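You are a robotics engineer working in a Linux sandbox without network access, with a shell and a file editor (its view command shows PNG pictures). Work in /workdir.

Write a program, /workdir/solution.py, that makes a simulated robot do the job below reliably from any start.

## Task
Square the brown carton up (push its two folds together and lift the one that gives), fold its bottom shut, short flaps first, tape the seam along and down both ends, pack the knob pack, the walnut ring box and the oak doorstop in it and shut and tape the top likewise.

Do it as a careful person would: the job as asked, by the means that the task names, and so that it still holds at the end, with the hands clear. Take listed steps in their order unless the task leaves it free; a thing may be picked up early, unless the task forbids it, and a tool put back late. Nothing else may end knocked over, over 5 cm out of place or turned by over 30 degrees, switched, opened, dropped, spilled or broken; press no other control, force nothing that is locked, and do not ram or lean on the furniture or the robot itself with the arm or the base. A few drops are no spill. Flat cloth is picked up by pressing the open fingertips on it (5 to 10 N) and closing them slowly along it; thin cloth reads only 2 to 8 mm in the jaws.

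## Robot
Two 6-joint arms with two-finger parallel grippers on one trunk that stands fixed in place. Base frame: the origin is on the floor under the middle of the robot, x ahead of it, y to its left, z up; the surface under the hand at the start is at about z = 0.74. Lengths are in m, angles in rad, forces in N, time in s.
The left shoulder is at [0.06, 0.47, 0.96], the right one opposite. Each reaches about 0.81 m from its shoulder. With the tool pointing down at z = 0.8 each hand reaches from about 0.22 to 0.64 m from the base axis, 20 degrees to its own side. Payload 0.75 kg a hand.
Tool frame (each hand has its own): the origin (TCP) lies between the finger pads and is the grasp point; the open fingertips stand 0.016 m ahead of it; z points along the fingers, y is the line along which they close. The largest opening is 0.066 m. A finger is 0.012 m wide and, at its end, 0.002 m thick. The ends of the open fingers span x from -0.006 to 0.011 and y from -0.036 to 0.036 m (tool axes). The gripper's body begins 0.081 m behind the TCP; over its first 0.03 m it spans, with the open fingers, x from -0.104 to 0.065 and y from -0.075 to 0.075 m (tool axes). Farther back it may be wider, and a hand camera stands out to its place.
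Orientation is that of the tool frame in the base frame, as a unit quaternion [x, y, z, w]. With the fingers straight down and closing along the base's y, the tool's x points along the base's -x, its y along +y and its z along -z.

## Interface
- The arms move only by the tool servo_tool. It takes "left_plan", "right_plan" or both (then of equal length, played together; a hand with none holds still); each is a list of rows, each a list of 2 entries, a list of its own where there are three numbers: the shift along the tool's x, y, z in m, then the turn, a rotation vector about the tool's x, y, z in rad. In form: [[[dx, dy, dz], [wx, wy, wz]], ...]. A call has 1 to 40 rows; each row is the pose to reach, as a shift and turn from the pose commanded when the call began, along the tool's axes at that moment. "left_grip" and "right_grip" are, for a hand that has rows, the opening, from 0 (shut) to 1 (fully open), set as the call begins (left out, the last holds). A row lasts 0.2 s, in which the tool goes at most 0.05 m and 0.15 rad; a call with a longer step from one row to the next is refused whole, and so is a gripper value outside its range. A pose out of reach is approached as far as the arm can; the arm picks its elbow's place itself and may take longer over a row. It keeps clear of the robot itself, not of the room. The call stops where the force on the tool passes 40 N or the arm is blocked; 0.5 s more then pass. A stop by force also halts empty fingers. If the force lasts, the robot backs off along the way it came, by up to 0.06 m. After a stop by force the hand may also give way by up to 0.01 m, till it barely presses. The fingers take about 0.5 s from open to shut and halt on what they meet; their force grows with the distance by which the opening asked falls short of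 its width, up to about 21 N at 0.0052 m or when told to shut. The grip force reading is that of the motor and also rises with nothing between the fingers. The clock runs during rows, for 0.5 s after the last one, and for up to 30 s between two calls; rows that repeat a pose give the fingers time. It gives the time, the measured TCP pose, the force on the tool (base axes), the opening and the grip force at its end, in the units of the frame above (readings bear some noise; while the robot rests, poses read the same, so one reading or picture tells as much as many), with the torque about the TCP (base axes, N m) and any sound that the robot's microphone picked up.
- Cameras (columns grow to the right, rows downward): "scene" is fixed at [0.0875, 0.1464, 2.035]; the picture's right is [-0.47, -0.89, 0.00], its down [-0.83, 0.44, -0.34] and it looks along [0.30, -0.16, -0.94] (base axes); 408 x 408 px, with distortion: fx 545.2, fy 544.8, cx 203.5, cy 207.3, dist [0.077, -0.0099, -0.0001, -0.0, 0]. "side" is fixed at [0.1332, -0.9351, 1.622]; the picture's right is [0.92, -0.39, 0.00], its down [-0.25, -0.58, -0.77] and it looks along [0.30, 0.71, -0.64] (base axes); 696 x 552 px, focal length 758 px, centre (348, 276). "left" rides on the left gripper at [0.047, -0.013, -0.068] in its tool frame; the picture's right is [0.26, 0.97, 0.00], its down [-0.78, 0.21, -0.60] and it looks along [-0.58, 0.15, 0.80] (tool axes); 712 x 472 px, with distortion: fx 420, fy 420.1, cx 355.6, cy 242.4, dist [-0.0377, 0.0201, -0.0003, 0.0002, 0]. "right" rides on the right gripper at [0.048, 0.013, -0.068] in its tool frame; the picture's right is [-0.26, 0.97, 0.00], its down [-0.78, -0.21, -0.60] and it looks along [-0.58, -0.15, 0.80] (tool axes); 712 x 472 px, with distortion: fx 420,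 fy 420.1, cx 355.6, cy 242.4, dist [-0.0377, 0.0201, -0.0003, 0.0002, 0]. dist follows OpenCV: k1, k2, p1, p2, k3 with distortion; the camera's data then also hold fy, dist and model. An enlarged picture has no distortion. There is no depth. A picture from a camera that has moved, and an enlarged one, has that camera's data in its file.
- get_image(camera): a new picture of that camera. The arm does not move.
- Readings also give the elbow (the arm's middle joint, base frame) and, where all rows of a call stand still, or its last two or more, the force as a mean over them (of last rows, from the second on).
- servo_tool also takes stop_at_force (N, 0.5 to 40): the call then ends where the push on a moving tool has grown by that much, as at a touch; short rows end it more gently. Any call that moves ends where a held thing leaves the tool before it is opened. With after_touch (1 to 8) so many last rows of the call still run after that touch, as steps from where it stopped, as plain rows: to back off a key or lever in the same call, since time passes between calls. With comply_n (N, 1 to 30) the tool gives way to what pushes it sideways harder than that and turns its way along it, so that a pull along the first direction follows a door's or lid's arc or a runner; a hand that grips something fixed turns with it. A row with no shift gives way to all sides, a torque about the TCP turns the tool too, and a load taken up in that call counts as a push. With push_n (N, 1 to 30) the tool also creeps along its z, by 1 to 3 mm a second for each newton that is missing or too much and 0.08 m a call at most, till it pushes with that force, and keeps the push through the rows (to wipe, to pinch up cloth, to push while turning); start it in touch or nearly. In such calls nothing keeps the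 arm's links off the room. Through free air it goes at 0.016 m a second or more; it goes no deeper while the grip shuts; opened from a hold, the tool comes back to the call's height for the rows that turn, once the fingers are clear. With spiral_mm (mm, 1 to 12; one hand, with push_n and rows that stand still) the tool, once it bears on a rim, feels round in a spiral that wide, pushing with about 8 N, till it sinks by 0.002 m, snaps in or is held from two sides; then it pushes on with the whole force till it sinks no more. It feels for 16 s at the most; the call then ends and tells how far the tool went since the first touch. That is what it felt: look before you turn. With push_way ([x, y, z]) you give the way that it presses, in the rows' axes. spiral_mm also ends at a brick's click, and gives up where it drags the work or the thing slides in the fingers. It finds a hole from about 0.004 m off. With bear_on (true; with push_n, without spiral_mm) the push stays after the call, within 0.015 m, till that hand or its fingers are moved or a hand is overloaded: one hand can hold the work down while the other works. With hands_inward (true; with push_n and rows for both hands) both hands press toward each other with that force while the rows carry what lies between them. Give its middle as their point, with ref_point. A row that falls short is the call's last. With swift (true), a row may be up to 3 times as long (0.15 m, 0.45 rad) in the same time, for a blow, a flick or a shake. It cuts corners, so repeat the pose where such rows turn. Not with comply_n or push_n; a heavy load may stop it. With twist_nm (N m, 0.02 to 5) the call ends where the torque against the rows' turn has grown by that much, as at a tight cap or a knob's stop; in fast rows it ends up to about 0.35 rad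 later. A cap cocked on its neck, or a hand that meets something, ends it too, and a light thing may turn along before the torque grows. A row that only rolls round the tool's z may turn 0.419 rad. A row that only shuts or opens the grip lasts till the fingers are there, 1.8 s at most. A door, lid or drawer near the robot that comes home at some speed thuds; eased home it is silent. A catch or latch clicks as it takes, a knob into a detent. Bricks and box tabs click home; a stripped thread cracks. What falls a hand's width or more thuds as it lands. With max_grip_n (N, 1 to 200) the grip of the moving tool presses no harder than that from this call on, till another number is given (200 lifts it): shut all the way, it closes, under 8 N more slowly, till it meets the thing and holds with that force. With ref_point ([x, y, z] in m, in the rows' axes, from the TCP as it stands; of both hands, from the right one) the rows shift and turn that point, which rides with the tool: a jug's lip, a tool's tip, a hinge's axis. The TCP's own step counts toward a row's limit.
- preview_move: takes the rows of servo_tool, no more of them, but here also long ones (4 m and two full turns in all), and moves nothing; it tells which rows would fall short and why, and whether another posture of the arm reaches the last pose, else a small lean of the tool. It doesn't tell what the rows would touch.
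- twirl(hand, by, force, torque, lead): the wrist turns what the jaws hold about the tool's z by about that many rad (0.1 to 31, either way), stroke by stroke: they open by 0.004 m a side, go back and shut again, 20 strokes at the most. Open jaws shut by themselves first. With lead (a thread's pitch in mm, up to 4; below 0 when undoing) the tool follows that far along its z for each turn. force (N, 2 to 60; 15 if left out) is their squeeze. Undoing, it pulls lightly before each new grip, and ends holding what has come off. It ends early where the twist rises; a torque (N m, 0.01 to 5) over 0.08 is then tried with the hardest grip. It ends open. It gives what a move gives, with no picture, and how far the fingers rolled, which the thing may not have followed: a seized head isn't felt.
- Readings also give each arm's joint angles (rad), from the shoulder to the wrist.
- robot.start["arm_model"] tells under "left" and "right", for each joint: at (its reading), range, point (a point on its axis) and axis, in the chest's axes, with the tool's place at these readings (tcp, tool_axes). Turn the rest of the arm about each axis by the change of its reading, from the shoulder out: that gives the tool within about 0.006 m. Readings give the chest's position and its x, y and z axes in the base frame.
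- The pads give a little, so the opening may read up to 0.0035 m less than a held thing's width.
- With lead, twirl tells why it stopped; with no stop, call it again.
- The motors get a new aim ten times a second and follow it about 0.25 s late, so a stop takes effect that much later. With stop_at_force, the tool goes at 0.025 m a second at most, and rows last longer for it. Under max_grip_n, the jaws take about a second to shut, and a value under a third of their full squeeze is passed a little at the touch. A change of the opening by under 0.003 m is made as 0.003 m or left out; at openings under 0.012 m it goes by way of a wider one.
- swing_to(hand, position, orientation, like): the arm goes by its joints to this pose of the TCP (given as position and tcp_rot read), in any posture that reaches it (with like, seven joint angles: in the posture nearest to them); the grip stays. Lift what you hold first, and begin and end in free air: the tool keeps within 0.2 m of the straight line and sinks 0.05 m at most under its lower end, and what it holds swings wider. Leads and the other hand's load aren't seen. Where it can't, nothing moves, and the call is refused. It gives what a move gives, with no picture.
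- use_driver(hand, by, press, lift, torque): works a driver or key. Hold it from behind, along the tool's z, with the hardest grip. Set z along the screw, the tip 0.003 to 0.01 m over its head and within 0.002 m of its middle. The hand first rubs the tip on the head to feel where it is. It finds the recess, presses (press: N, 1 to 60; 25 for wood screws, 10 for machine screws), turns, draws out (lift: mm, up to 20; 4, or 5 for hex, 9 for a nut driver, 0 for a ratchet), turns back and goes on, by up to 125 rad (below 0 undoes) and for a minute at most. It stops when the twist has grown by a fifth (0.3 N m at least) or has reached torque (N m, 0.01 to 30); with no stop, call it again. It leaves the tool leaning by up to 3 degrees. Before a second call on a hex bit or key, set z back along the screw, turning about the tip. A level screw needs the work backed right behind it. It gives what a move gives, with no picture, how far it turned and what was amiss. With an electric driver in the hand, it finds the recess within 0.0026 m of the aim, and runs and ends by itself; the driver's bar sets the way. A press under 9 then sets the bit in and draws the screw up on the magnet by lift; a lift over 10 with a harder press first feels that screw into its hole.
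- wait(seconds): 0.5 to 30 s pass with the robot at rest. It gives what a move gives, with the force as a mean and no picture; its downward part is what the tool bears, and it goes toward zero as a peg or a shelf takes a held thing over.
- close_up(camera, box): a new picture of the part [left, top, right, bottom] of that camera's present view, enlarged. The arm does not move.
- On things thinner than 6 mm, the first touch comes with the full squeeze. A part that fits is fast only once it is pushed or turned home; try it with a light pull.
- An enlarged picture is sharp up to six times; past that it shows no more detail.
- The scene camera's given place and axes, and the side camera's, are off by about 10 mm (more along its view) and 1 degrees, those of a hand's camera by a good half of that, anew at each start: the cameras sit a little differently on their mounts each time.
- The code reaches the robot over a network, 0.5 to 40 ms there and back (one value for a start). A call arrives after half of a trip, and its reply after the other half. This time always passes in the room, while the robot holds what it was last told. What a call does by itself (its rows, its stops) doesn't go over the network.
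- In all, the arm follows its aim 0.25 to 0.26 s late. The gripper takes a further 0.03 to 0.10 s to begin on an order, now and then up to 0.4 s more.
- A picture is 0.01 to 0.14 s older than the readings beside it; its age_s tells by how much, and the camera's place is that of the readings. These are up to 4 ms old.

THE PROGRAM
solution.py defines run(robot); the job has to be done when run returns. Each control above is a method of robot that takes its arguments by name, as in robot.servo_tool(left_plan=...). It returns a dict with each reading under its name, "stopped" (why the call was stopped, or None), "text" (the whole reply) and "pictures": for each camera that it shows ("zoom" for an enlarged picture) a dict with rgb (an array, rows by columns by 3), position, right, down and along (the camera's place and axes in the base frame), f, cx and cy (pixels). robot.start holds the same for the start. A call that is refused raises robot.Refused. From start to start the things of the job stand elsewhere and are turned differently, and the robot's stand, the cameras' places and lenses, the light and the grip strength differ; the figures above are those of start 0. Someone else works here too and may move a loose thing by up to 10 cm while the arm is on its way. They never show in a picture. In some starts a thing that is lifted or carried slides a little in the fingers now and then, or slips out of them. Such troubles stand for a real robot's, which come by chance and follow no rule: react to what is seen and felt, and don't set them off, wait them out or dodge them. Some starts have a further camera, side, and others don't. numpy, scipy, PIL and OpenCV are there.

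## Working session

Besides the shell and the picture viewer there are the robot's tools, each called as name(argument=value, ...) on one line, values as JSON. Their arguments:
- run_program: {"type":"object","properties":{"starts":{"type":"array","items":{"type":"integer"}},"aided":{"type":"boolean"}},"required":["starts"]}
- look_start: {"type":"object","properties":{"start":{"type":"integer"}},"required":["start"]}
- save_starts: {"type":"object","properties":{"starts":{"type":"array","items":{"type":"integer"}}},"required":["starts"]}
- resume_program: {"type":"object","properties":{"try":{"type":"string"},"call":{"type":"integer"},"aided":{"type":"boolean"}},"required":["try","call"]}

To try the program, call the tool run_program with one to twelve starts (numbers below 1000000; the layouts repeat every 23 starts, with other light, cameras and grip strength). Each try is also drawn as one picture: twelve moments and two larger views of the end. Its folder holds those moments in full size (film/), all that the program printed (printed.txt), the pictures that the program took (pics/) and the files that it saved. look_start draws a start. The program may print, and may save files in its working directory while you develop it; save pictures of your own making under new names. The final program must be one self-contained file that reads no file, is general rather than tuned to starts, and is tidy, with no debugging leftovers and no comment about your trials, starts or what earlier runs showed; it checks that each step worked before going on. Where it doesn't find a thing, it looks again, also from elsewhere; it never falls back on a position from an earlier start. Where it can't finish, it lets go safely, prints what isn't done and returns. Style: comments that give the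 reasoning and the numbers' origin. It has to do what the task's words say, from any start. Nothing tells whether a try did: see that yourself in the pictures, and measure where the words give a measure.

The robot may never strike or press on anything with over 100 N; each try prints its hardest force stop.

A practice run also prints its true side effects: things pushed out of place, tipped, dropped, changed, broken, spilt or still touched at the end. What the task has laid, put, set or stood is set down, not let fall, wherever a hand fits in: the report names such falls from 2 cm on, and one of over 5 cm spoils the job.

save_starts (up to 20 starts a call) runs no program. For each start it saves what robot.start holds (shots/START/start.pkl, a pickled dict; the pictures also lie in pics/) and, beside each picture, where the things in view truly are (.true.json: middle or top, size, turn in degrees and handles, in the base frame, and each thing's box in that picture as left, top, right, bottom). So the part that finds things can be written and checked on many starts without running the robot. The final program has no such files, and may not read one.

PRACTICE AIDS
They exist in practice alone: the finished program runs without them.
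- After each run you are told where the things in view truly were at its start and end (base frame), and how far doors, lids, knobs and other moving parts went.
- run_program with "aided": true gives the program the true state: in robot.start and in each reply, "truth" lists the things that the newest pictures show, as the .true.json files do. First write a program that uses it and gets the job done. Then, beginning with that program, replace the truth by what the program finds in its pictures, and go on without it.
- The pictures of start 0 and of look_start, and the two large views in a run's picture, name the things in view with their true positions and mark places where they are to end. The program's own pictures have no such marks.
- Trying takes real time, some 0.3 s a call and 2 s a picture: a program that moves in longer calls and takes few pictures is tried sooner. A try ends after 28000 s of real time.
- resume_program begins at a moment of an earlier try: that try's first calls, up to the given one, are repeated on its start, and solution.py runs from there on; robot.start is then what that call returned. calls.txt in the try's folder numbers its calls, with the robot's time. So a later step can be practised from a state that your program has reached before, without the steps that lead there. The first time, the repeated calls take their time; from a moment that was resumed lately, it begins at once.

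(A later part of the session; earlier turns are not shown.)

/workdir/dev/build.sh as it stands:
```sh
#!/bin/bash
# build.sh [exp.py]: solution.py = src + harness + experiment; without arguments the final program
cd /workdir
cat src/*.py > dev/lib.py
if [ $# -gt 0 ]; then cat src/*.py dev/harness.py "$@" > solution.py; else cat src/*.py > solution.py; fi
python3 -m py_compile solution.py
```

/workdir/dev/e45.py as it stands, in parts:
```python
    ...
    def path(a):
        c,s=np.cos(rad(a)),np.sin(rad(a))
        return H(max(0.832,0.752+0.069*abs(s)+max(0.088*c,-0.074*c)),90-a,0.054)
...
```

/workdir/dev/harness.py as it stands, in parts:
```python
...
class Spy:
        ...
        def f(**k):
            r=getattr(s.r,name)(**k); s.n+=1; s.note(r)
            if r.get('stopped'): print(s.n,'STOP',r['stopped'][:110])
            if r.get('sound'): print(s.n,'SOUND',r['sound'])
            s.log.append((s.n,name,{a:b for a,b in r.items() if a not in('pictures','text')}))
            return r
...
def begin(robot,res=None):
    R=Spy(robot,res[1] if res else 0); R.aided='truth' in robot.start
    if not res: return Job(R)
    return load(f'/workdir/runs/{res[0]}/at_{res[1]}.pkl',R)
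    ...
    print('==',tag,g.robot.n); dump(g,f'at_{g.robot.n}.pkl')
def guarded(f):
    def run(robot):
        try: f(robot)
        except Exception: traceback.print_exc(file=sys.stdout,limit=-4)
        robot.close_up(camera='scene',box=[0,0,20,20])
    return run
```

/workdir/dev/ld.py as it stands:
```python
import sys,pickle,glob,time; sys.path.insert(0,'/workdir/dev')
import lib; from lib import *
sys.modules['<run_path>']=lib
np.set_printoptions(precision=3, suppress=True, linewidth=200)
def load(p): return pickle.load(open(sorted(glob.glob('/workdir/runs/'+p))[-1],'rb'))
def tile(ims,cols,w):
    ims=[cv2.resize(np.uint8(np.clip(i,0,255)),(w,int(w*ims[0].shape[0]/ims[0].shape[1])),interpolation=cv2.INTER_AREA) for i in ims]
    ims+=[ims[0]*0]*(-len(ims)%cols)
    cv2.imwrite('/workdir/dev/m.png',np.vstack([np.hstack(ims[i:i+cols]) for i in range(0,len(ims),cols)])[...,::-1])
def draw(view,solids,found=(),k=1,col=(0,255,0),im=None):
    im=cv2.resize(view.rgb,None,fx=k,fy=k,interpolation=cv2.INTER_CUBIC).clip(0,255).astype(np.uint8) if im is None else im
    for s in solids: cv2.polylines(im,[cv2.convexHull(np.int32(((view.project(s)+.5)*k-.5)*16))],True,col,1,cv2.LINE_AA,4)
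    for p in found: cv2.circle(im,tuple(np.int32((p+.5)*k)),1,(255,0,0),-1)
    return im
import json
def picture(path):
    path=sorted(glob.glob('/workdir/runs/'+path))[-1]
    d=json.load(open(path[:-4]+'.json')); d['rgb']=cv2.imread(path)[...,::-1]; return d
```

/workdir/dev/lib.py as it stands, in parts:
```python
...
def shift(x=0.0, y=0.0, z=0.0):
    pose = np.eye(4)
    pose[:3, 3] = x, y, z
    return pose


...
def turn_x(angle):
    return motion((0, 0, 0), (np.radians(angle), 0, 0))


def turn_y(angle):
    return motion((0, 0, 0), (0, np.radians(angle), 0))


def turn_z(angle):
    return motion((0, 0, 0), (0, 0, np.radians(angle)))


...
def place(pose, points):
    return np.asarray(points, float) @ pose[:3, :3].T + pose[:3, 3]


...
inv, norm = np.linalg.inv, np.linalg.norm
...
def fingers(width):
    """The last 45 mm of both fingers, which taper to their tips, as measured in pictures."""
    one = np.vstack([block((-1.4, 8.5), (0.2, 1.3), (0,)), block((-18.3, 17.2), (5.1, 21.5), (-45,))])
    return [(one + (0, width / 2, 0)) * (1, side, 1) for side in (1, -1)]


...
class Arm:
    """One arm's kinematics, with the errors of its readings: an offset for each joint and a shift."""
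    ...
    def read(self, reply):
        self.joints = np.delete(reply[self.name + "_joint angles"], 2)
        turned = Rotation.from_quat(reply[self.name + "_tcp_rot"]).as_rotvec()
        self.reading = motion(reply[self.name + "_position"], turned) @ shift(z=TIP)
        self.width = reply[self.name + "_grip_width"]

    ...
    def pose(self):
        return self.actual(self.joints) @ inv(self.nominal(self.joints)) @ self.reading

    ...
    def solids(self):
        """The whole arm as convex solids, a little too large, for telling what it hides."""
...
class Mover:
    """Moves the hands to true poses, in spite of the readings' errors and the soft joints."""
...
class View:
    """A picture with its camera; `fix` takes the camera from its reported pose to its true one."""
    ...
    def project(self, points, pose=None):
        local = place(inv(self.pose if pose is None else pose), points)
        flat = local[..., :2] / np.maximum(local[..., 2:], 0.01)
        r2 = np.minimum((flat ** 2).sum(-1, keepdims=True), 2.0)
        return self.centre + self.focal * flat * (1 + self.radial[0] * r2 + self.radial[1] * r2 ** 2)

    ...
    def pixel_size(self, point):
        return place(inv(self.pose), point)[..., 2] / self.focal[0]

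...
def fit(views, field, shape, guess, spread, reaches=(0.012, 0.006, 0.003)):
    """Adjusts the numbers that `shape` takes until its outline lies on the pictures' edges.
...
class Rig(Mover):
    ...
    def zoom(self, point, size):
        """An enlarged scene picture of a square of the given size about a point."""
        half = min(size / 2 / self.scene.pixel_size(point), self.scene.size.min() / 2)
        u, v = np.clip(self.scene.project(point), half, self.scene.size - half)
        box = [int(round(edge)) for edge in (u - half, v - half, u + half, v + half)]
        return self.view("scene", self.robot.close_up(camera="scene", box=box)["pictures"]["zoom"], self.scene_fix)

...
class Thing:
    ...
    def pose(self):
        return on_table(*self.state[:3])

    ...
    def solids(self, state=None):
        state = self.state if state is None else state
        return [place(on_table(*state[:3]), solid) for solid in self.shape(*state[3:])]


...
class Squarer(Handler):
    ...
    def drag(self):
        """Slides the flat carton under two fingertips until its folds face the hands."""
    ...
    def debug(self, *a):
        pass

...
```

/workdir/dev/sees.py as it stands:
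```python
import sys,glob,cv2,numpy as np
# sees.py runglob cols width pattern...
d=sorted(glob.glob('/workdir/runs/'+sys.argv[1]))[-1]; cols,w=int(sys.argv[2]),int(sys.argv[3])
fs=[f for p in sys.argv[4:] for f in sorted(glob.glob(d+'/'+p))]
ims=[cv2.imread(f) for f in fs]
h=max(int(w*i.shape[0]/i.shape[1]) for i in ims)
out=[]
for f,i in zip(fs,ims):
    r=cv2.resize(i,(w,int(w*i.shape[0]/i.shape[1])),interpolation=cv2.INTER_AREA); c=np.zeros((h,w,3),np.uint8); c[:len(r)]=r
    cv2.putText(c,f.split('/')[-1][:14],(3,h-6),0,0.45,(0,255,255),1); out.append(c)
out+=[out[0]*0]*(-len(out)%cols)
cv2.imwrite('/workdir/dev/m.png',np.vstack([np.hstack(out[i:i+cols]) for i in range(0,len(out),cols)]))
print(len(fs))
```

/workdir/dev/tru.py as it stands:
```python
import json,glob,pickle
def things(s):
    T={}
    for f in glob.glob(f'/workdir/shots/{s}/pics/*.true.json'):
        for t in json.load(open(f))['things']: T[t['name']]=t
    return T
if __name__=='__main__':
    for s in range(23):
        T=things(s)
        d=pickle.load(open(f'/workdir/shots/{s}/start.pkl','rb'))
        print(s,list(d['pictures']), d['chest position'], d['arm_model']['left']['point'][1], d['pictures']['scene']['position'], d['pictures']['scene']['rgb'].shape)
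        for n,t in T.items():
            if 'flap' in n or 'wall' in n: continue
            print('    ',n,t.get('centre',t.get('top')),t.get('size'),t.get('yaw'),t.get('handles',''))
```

run_program(starts=[13], aided=true)

```text
start 13: the program ran to its end; ended at 258 s after 122 calls; force stops 0; side effects: none; picture: runs/072_start13/film.png
truly, at the start (base frame, m): brown carton middle [0.39, -0.09, 0.742], turned -90.0 degrees; knob pack middle [0.55, 0.005, 0.756], turned 97.0 degrees; brown carton inside top [0.348, -0.09, 0.808], turned -90.0 degrees; walnut ring box middle [0.393, 0.183, 0.759], turned 20.0 degrees; oak doorstop middle [0.466, 0.117, 0.757], turned 88.0 degrees; brown carton front bottom flap middle [0.309, -0.09, 0.742], turned to 0.0 degrees (shut 90.0, open 0.0); brown carton left bottom flap middle [0.313, -0.06, 0.748], turned to 0.0 degrees (shut 90.0, open 0.0); brown carton back bottom flap middle [0.309, -0.22, 0.75], turned to 0.0 degrees (shut 90.0, open 0.0); brown carton left wall middle [0.39, -0.06, 0.748], turned to 2.0 degrees (shut 90.0, open 0.0); brown carton back wall middle [0.39, -0.22, 0.75], turned to 178.0 degrees (shut 90.0, open 0.0); brown carton left top flap middle [0.467, -0.06, 0.748], turned to 0.0 degrees (shut 90.0, open 0.0); brown carton front top flap middle [0.471, -0.09, 0.742], turned to 0.0 degrees (shut 90.0, open 0.0); brown carton back top flap middle [0.471, -0.22, 0.75], turned to 0.0 degrees (shut 90.0, open 0.0); red tape gun middle [0.434, -0.461, 0.769], turned 10.0 degrees; carton leaflet middle [0.719, -0.155, 0.873], turned -90.0 degrees
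truly, at the end (base frame, m): brown carton middle [0.39, -0.09, 0.742], turned -90.0 degrees; knob pack middle [0.55, 0.005, 0.756], turned 97.0 degrees; brown carton inside top [0.348, -0.09, 0.808], turned -90.0 degrees; walnut ring box middle [0.583, 0.216, 0.759], turned 0.0 degrees; oak doorstop middle [0.574, 0.143, 0.759], turned 2.0 degrees; brown carton left top flap middle [0.467, -0.06, 0.748], turned to 0.0 degrees (shut 90.0, open 0.0); brown carton front top flap middle [0.471, -0.09, 0.742], turned to 0.0 degrees (shut 90.0, open 0.0); brown carton left wall middle [0.39, -0.06, 0.748], turned to 2.0 degrees (shut 90.0, open 0.0); carton leaflet middle [0.719, -0.155, 0.873], turned -90.0 degrees; brown carton back top flap middle [0.471, -0.22, 0.75], turned to 0.0 degrees (shut 90.0, open 0.0); brown carton left bottom flap middle [0.313, -0.06, 0.748], turned to 0.0 degrees (shut 90.0, open 0.0); brown carton front bottom flap middle [0.309, -0.09, 0.742], turned to 0.0 degrees (shut 90.0, open 0.0); brown carton back wall middle [0.39, -0.22, 0.75], turned to 178.0 degrees (shut 90.0, open 0.0); brown carton back bottom flap middle [0.309, -0.22, 0.75], turned to 0.0 degrees (shut 90.0, open 0.0); drawer leaflet middle [0.711, 0.3, 0.873], turned 90.0 degrees; drawer back middle [0.905, -0.035, 0.808], turned 180.0 degrees
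truly, parts that move: brown carton front bottom flap turns from 90 (shut) to 0 (open) degrees: 0 at the start, 0 to 0 on the way, 0 at the end; brown carton left bottom flap turns from 90 (shut) to 0 (open) degrees: 0 at the start, 0 to 0 on the way, 0 at the end; brown carton back bottom flap turns from 90 (shut) to 0 (open) degrees: 0 at the start, 0 to 0 on the way, 0 at the end; brown carton left wall turns from 90 (shut) to 0 (open) degrees: 2 at the start, 2 to 2 on the way, 2 at the end; brown carton back wall turns from 90 (shut) to 0 (open) degrees: 178 at the start, 178 to 178 on the way, 178 at the end; brown carton left top flap turns from 90 (shut) to 0 (open) degrees: 0 at the start, 0 to 0 on the way, 0 at the end; brown carton front top flap turns from 90 (shut) to 0 (open) degrees: 0 at the start, 0 to 0 on the way, 0 at the end; brown carton back top flap turns from 90 (shut) to 0 (open) degrees: 0 at the start, 0 to 0 on the way, 0 at the end
52 see tape g [ 438 -416] [-57] 0.60 0.91 | 
57 see tape g [ 430 -459] [11] 0.76 1.00 | ([0.434, -0.461], 10.0)
== surveyed 64
116 see oak do [553 146] [2] 0.65 1.00 | ([0.574, 0.143], 2.0)
Traceback (most recent call last):
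  File "solution.py", line 961, in pick
    self.settle({arm: hand}, step=0.01)
    ~~~~~~~~~~~^^^^^^^^^^^^^^^^^^^^^^^^
  File "solution.py", line 336, in settle
    self.move(paths, **options)
    ~~~~~~~~~^^^^^^^^^^^^^^^^^^
  File "solution.py", line 317, in move
    postures = {arm: arm.follow([shift(*arm.lead) @ pose for pose in poses], arm.posture)
                     ~~~~~~~~~~^^^^^^^^^^^^^^^^^^^^^^^^^^^^^^^^^^^^^^^^^^^^^^^^^^^^^^^^^^
  File "solution.py", line 225, in follow
    raise Failed(f"the {self.name} arm does not reach {np.round(pose[:3, 3], 3)}")
<run_path>.Failed: the right arm does not reach [0.554 0.008 0.782]
```

```bash
cd /workdir && ls runs/072_start13 | tr '\n' ' '; python3 dev/sees.py '072*' 3 480 'see_057*' 'see_09*' 'see_11[6-9]*' 'see_12*'
```

```text
at_64.pkl calls.txt film film.png pics printed.txt see_050_0.jpg see_052_0.jpg see_057_0.jpg see_059_0.jpg see_061_0.jpg see_063_0.jpg see_065_0.jpg see_067_0.jpg see_069_0.jpg see_070_0.jpg see_071_0.jpg see_075_0.jpg see_092_0.jpg see_093_0.jpg see_094_0.jpg see_096_0.jpg see_115_0.jpg see_116_0.jpg see_117_0.jpg see_119_0.jpg solution.py 8
```

View /workdir/dev/m.png

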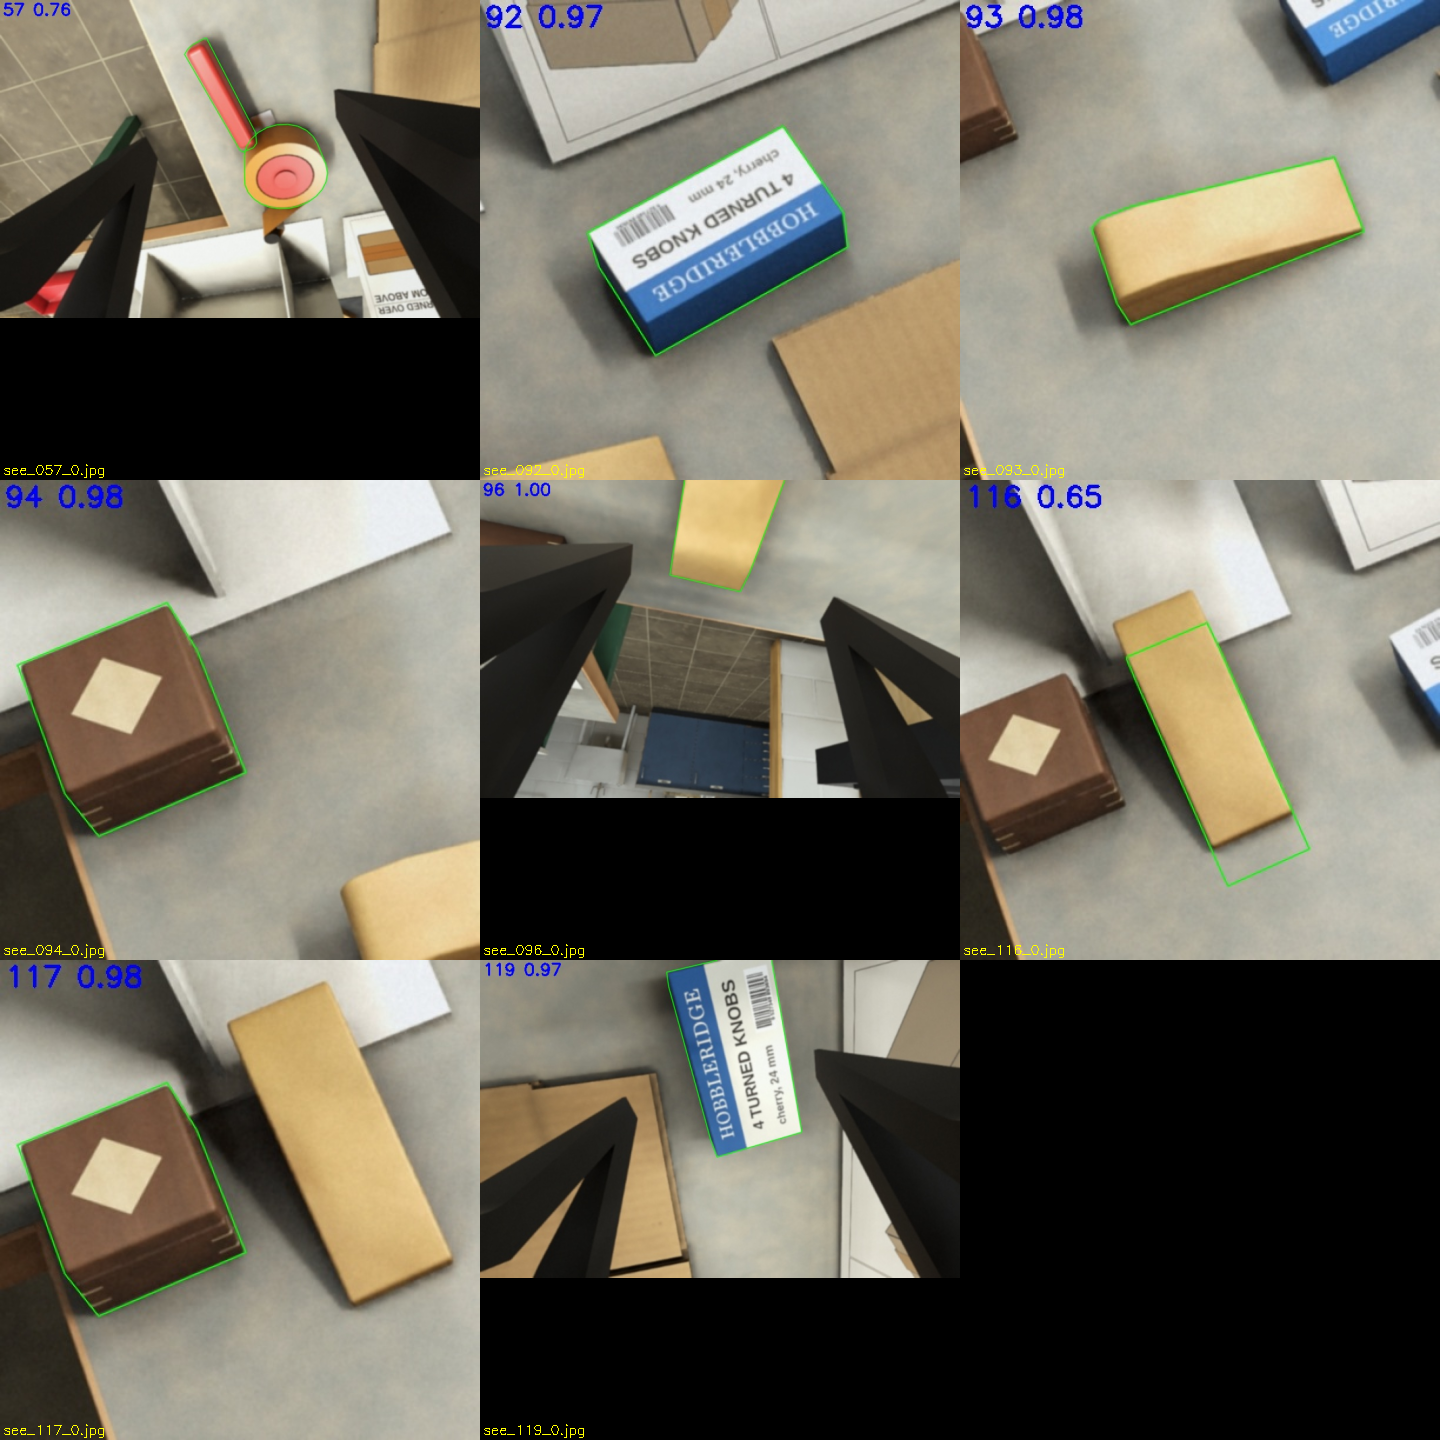

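```bash
cd /workdir && python3 - <<'E'
p='/workdir/dev/harness.py'; s=open(p).read()
s=s.replace('''def guarded(f):
    def run(robot):
        try: f(robot)
        except Exception: traceback.print_exc(file=sys.stdout,limit=-4)
''','''SHOT=[0]
def shot(g,tag,point=None,size=0.4,side=True,hand=None):
    """debug pictures: scene zoom and side zoom about a point"""
    R=g.robot; point=np.array(point if point is not None else (*g.carton.state[:2],0.84)); ims=[]
    ims.append(g.zoom(point,size).rgb)
    if side and 'side' in R.start['pictures']:
        v=View(R.start['pictures']['side'],np.eye(4)); h=size/2/v.pixel_size(point); u,w=np.clip(v.project(point),h,v.size-h)
        ims.append(R.close_up(camera='side',box=[int(u-h),int(w-h),int(u+h),int(w+h)])['pictures']['zoom']['rgb'])
    if hand: ims.append(R.get_image(camera=hand)['pictures'][hand]['rgb'])
    for i,im in enumerate(ims):
        im=np.uint8(np.clip(im,0,255)).copy(); cv2.putText(im,f'{R.n} {tag}',(4,26),0,0.9,(255,0,0),2); cv2.imwrite(f'shot_{R.n:03d}_{i}.jpg',im[...,::-1])
def guarded(f):
    def run(robot):
        try: f(robot)
        except Exception:
            t=traceback.format_exc().splitlines(); print('\\n'.join([l.strip()[20:] for l in t if l.strip().startswith('File')][-5:]+t[-1:]))
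''')
open(p,'w').write(s)
E
cat > dev/x4.py <<'E'
_g=Mover.grip
def _grip(s,arms,w):
    shot(s,'before %.3f'%w,arms[0].pose[:3,3],0.25,hand=arms[0].name); _g(s,arms,w); s.debug(w)
Mover.grip=_grip
@guarded
def run(robot):
    g=begin(robot,('072_start13',64)); g.drag()
E
sed -i 's/if R.aided: R.get_image(camera=.scene.); R.car(a)/if R.aided: R.get_image(camera="scene"); R.car(a)/' dev/harness.py; dev/build.sh dev/x4.py
```

```text
(no output)
```

resume_program(try="072_start13", call=64)

```text
start 13: the program ran to its end; ended at 262 s after 67 calls; force stops 0; side effects: none; picture: runs/073_start13/film.png
truly, at the start (base frame, m): brown carton middle [0.39, -0.09, 0.742], turned -90.0 degrees; knob pack middle [0.55, 0.005, 0.756], turned 97.0 degrees; brown carton inside top [0.348, -0.09, 0.808], turned -90.0 degrees; walnut ring box middle [0.393, 0.183, 0.759], turned 20.0 degrees; oak doorstop middle [0.466, 0.117, 0.757], turned 88.0 degrees; brown carton front bottom flap middle [0.309, -0.09, 0.742], turned to 0.0 degrees (shut 90.0, open 0.0); brown carton left bottom flap middle [0.313, -0.06, 0.748], turned to 0.0 degrees (shut 90.0, open 0.0); brown carton back bottom flap middle [0.309, -0.22, 0.75], turned to 0.0 degrees (shut 90.0, open 0.0); brown carton left wall middle [0.39, -0.06, 0.748], turned to 2.0 degrees (shut 90.0, open 0.0); brown carton back wall middle [0.39, -0.22, 0.75], turned to 178.0 degrees (shut 90.0, open 0.0); brown carton left top flap middle [0.467, -0.06, 0.748], turned to 0.0 degrees (shut 90.0, open 0.0); brown carton front top flap middle [0.471, -0.09, 0.742], turned to 0.0 degrees (shut 90.0, open 0.0); brown carton back top flap middle [0.471, -0.22, 0.75], turned to 0.0 degrees (shut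 90.0, open 0.0); red tape gun middle [0.434, -0.461, 0.769], turned 10.0 degrees; carton leaflet middle [0.719, -0.155, 0.873], turned -90.0 degrees
truly, at the end (base frame, m): brown carton middle [0.39, -0.09, 0.742], turned -90.0 degrees; knob pack middle [0.55, 0.005, 0.756], turned 97.0 degrees; brown carton inside top [0.348, -0.09, 0.808], turned -90.0 degrees; walnut ring box middle [0.586, 0.216, 0.759], turned 0.0 degrees; oak doorstop middle [0.574, 0.145, 0.759], turned 1.0 degrees; brown carton left top flap middle [0.467, -0.06, 0.748], turned to 0.0 degrees (shut 90.0, open 0.0); brown carton front top flap middle [0.471, -0.09, 0.742], turned to 0.0 degrees (shut 90.0, open 0.0); brown carton left wall middle [0.39, -0.06, 0.748], turned to 2.0 degrees (shut 90.0, open 0.0); carton leaflet middle [0.719, -0.155, 0.873], turned -90.0 degrees; brown carton back top flap middle [0.471, -0.22, 0.75], turned to 0.0 degrees (shut 90.0, open 0.0); brown carton left bottom flap middle [0.313, -0.06, 0.748], turned to 0.0 degrees (shut 90.0, open 0.0); brown carton front bottom flap middle [0.309, -0.09, 0.742], turned to 0.0 degrees (shut 90.0, open 0.0); brown carton back wall middle [0.39, -0.22, 0.75], turned to 178.0 degrees (shut 90.0, open 0.0); brown carton back bottom flap middle [0.309, -0.22, 0.75], turned to 0.0 degrees (shut 90.0, open 0.0); drawer leaflet middle [0.711, 0.3, 0.873], turned 90.0 degrees; drawer back middle [0.905, -0.035, 0.808], turned 180.0 degrees
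truly, parts that move: brown carton front bottom flap turns from 90 (shut) to 0 (open) degrees: 0 at the start, 0 to 0 on the way, 0 at the end; brown carton left bottom flap turns from 90 (shut) to 0 (open) degrees: 0 at the start, 0 to 0 on the way, 0 at the end; brown carton back bottom flap turns from 90 (shut) to 0 (open) degrees: 0 at the start, 0 to 0 on the way, 0 at the end; brown carton left wall turns from 90 (shut) to 0 (open) degrees: 2 at the start, 2 to 2 on the way, 2 at the end; brown carton back wall turns from 90 (shut) to 0 (open) degrees: 178 at the start, 178 to 178 on the way, 178 at the end; brown carton left top flap turns from 90 (shut) to 0 (open) degrees: 0 at the start, 0 to 0 on the way, 0 at the end; brown carton front top flap turns from 90 (shut) to 0 (open) degrees: 0 at the start, 0 to 0 on the way, 0 at the end; brown carton back top flap turns from 90 (shut) to 0 (open) degrees: 0 at the start, 0 to 0 on the way, 0 at the end
65 see carton [ 388 -153] [-90] 0.88 1.00 | 
67 see carton [ 387 -153] [-90] 0.89 1.00 | 
69 see knob p [547   7] [-83] 1.00 1.00 | 
70 see oak do [463 119] [88] 0.98 1.00 | 
71 see walnut [389 185] [20] 0.96 1.00 | 
75 see walnut [390 184] [20] 1.00 0.56 | 
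     l [402. 192. 767.] lag [ 2. -3.  2.] w 0.053     r [ 211. -598. 1024.] lag [ 1. -1.  4.] w 0.066
     l [594. 219. 767.] lag [1. 1. 2.] w 0.066     r [ 211. -598. 1024.] lag [ 1. -1.  4.] w 0.066
96 see knob p [547   7] [-83] 0.99 1.00 | 
97 see oak do [463 119] [88] 0.99 1.00 | 
98 see walnut [582 219] [0] 0.95 1.00 | 
100 see oak do [463 118] [87] 0.98 0.38 | 
     l [465. 161. 764.] lag [ 0. -0.  2.] w 0.037     r [ 210. -598. 1024.] lag [ 1. -1.  4.] w 0.066
     l [603. 147. 768.] lag [-4.  1. -3.] w 0.052     r [ 210. -598. 1024.] lag [ 1. -1.  4.] w 0.066
121 see knob p [547   7] [-83] 0.99 1.00 | 
122 see oak do [556 148] [1] 0.65 1.00 | 
123 see walnut [582 219] [0] 0.98 1.00 | 
125 see knob p [546   8] [-82] 1.00 0.84 | 
line 984, in set_aside
line 961, in pick
line 336, in settle
line 317, in move
line 225, in follow
<run_path>.Failed: the right arm does not reach [0.554 0.006 0.784]
```

```bash
cd /workdir && python3 dev/sees.py '073*' 3 480 'shot_1*'
```

```text
4
```

View /workdir/dev/m.png

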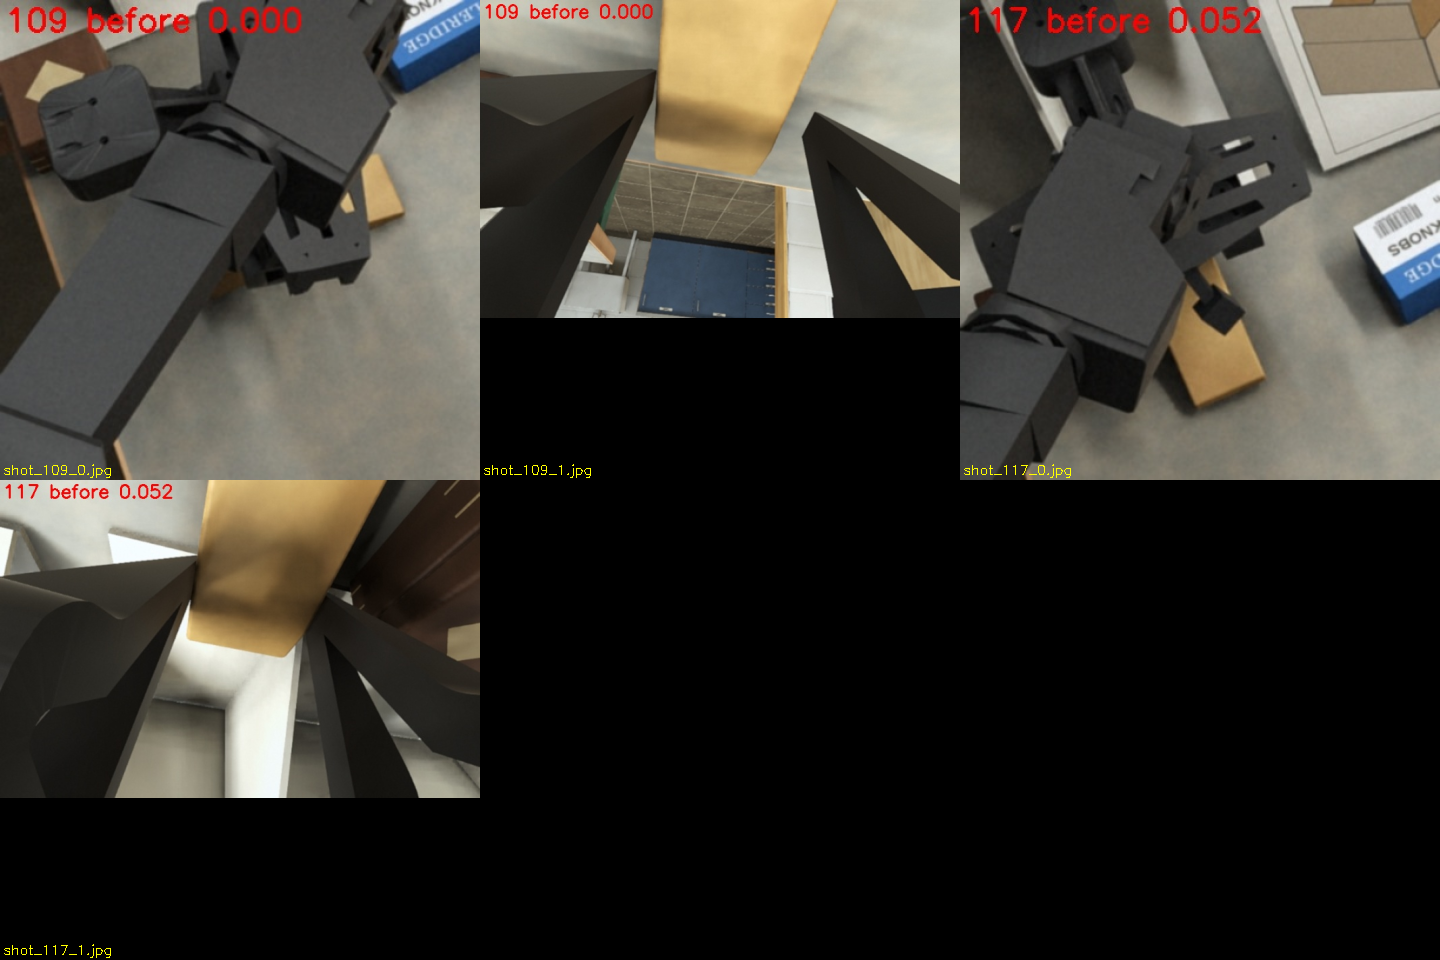

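```bash
cd /workdir && ls runs/073_start13/pics | grep png | tr '\n' ' '; python3 - <<'E'
import sys; sys.path.insert(0,'/workdir/dev')
from ld import *
g=load('072_start13/at_64.pkl'); d=g.items[1]
fs=sorted(glob.glob('/workdir/runs/073_start13/pics/*zoom.png'))
ims=[]
for f in fs[-5:-1]:
    v=View(picture(f[len('/workdir/runs/'):]),g.scene_fix)
    im=draw(v,d.solids(np.array([.560,.147,0]))); ims.append(im)
tile(ims,4,380)
E
```

```text
085_scene.png 086_zoom.png 087_zoom.png 088_zoom.png 089_zoom.png 090_zoom.png 091_zoom.png 092_zoom.png 097_left.png 106_zoom.png 107_left.png 115_zoom.png 116_left.png 121_zoom.png 122_zoom.png 123_zoom.png 125_left.png 134_zoom.png 135_left.png 143_zoom.png 144_left.png 149_zoom.png 150_zoom.png 151_zoom.png 153_right.png 159_zoom.png 
```

View /workdir/dev/m.png

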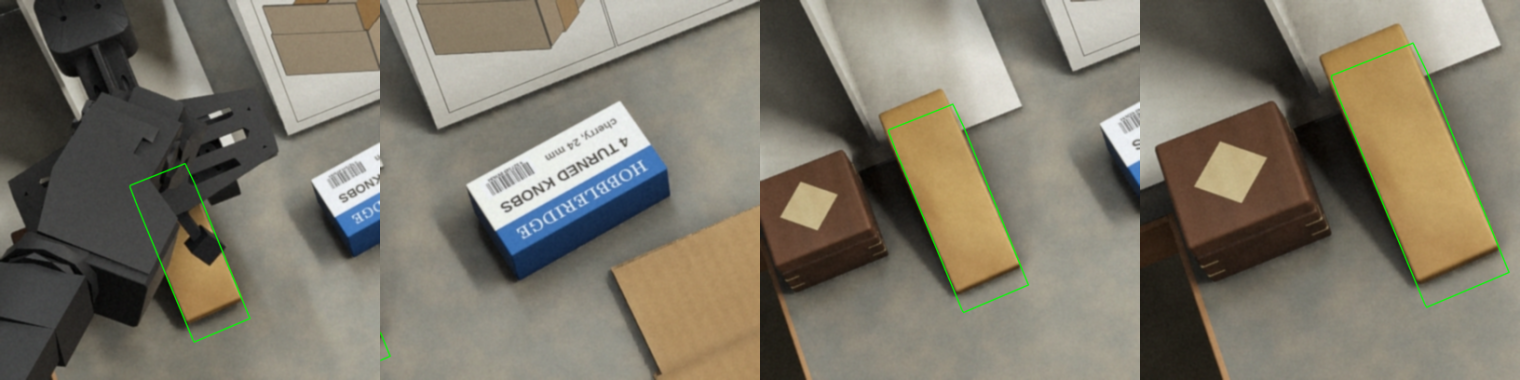

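```bash
cd /workdir && python3 - <<'E'
import sys; sys.path.insert(0,'/workdir/dev')
from ld import *
g=load('072_start13/at_64.pkl'); d=g.items[1]
st=pickle.load(open('shots/13/start.pkl','rb')); arm=Arm('left',st)
cam=g.mounts[g.left]@inv(arm.reading)@View(st['pictures']['left'],np.eye(4)).reported
ims=[]
grip=d.grip(0,.04,24)
for f in ('135_left.png','144_left.png'):
    v=View(picture('073_start13/pics/'+f),np.eye(4),g.tints['left']); v.pose=cam
    v.hidden=[np.vstack([tip, tip[:4] + 1.3 * (tip[4:] - tip[:4])]) for tip in fingers(0.052 if '135' in f else .037)]
    sh=lambda x:[place(shift(*x[:3])@turn_y(x[3])@turn_x(x[4])@turn_z(x[5])@inv(grip),s) for s in d.shape()]
    r=fit([v],card,sh,np.zeros(6),np.array([.005,.003,.005,5,2,2])); print(r)
    ims.append(draw(v,sh(r[0]),im=draw(v,sh(np.zeros(6)),col=(255,0,0))))
tile(ims,2,700)
E
```

```text
(array([-0.012, -0.004,  0.003,  1.068, -0.016, -2.992]), np.float64(1.0), np.float64(0.3333333333333333))
(array([-0.009, -0.   ,  0.   , -0.492,  0.805, -0.473]), np.float64(1.0), np.float64(0.23557692307692307))
```

View /workdir/dev/m.png

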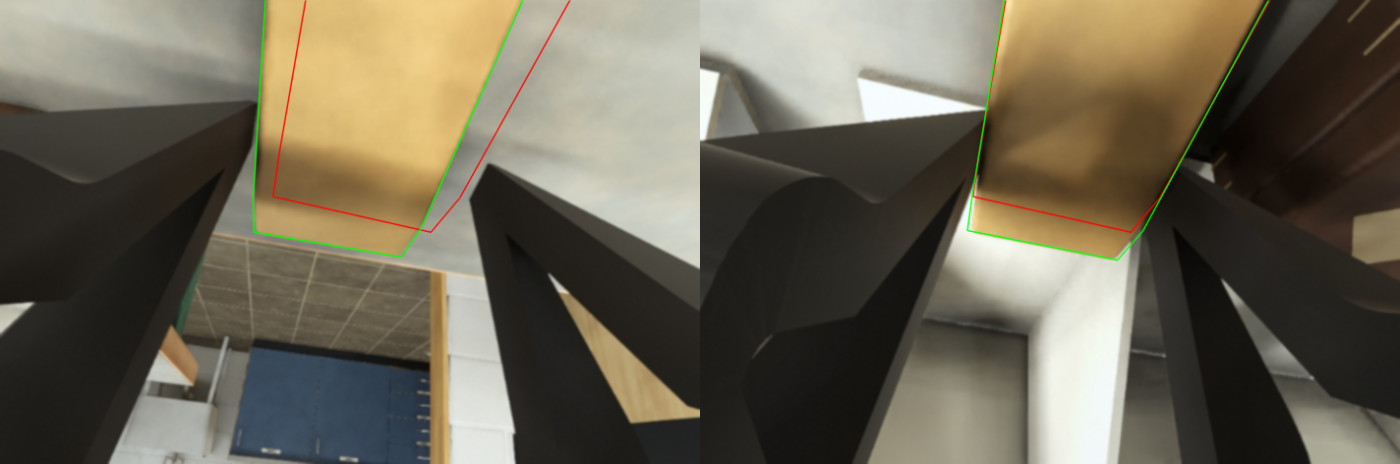

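```bash
cd /workdir && python3 - <<'E'
import sys; sys.path.insert(0,'/workdir/dev')
from ld import *
from tru import things
ims=[]
for n in (13,8):
    st=pickle.load(open(f'shots/{n}/start.pkl','rb')); ims.append(st['pictures']['side']['rgb'])
    for k,t in things(n).items():
        if 'carton ' not in k or 'leaf' in k: print(n,k,t.get('centre'),t.get('size'),t.get('yaw'),t.get('tilt'))
tile(ims,2,750)
E
```

```text
13 brown carton [0.39, -0.09, 0.742] [0.19, 0.096, 0.004] -90.0 0
13 knob pack [0.55, 0.005, 0.756] [0.095, 0.05, 0.032] 97.0 0
13 walnut ring box [0.393, 0.183, 0.759] [0.054, 0.054, 0.038] 20.0 0
13 oak doorstop [0.466, 0.117, 0.757] [0.11, 0.038, 0.034] 88.0 0
13 red tape gun [0.434, -0.461, 0.769] [0.307, 0.125, 0.058] 10.0 0
13 carton leaflet [0.719, -0.155, 0.873] [0.42, 0.193, 0.265] -90.0 0
8 brown carton [0.353, -0.218, 0.742] [0.19, 0.096, 0.004] -78.0 0
8 knob pack [0.548, -0.03, 0.756] [0.095, 0.05, 0.032] -77.0 0
8 walnut ring box [0.552, 0.093, 0.759] [0.054, 0.054, 0.038] -135.0 0
8 oak doorstop [0.367, 0.046, 0.757] [0.11, 0.038, 0.034] 115.0 0
8 red tape gun [0.426, -0.504, 0.769] [0.307, 0.125, 0.058] 10.0 0
8 carton leaflet [0.704, -0.263, 0.873] [0.42, 0.193, 0.265] -89.0 0
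8 drawer leaflet [0.711, 0.2, 0.873] [0.42, 0.193, 0.265] 90.0 0
```

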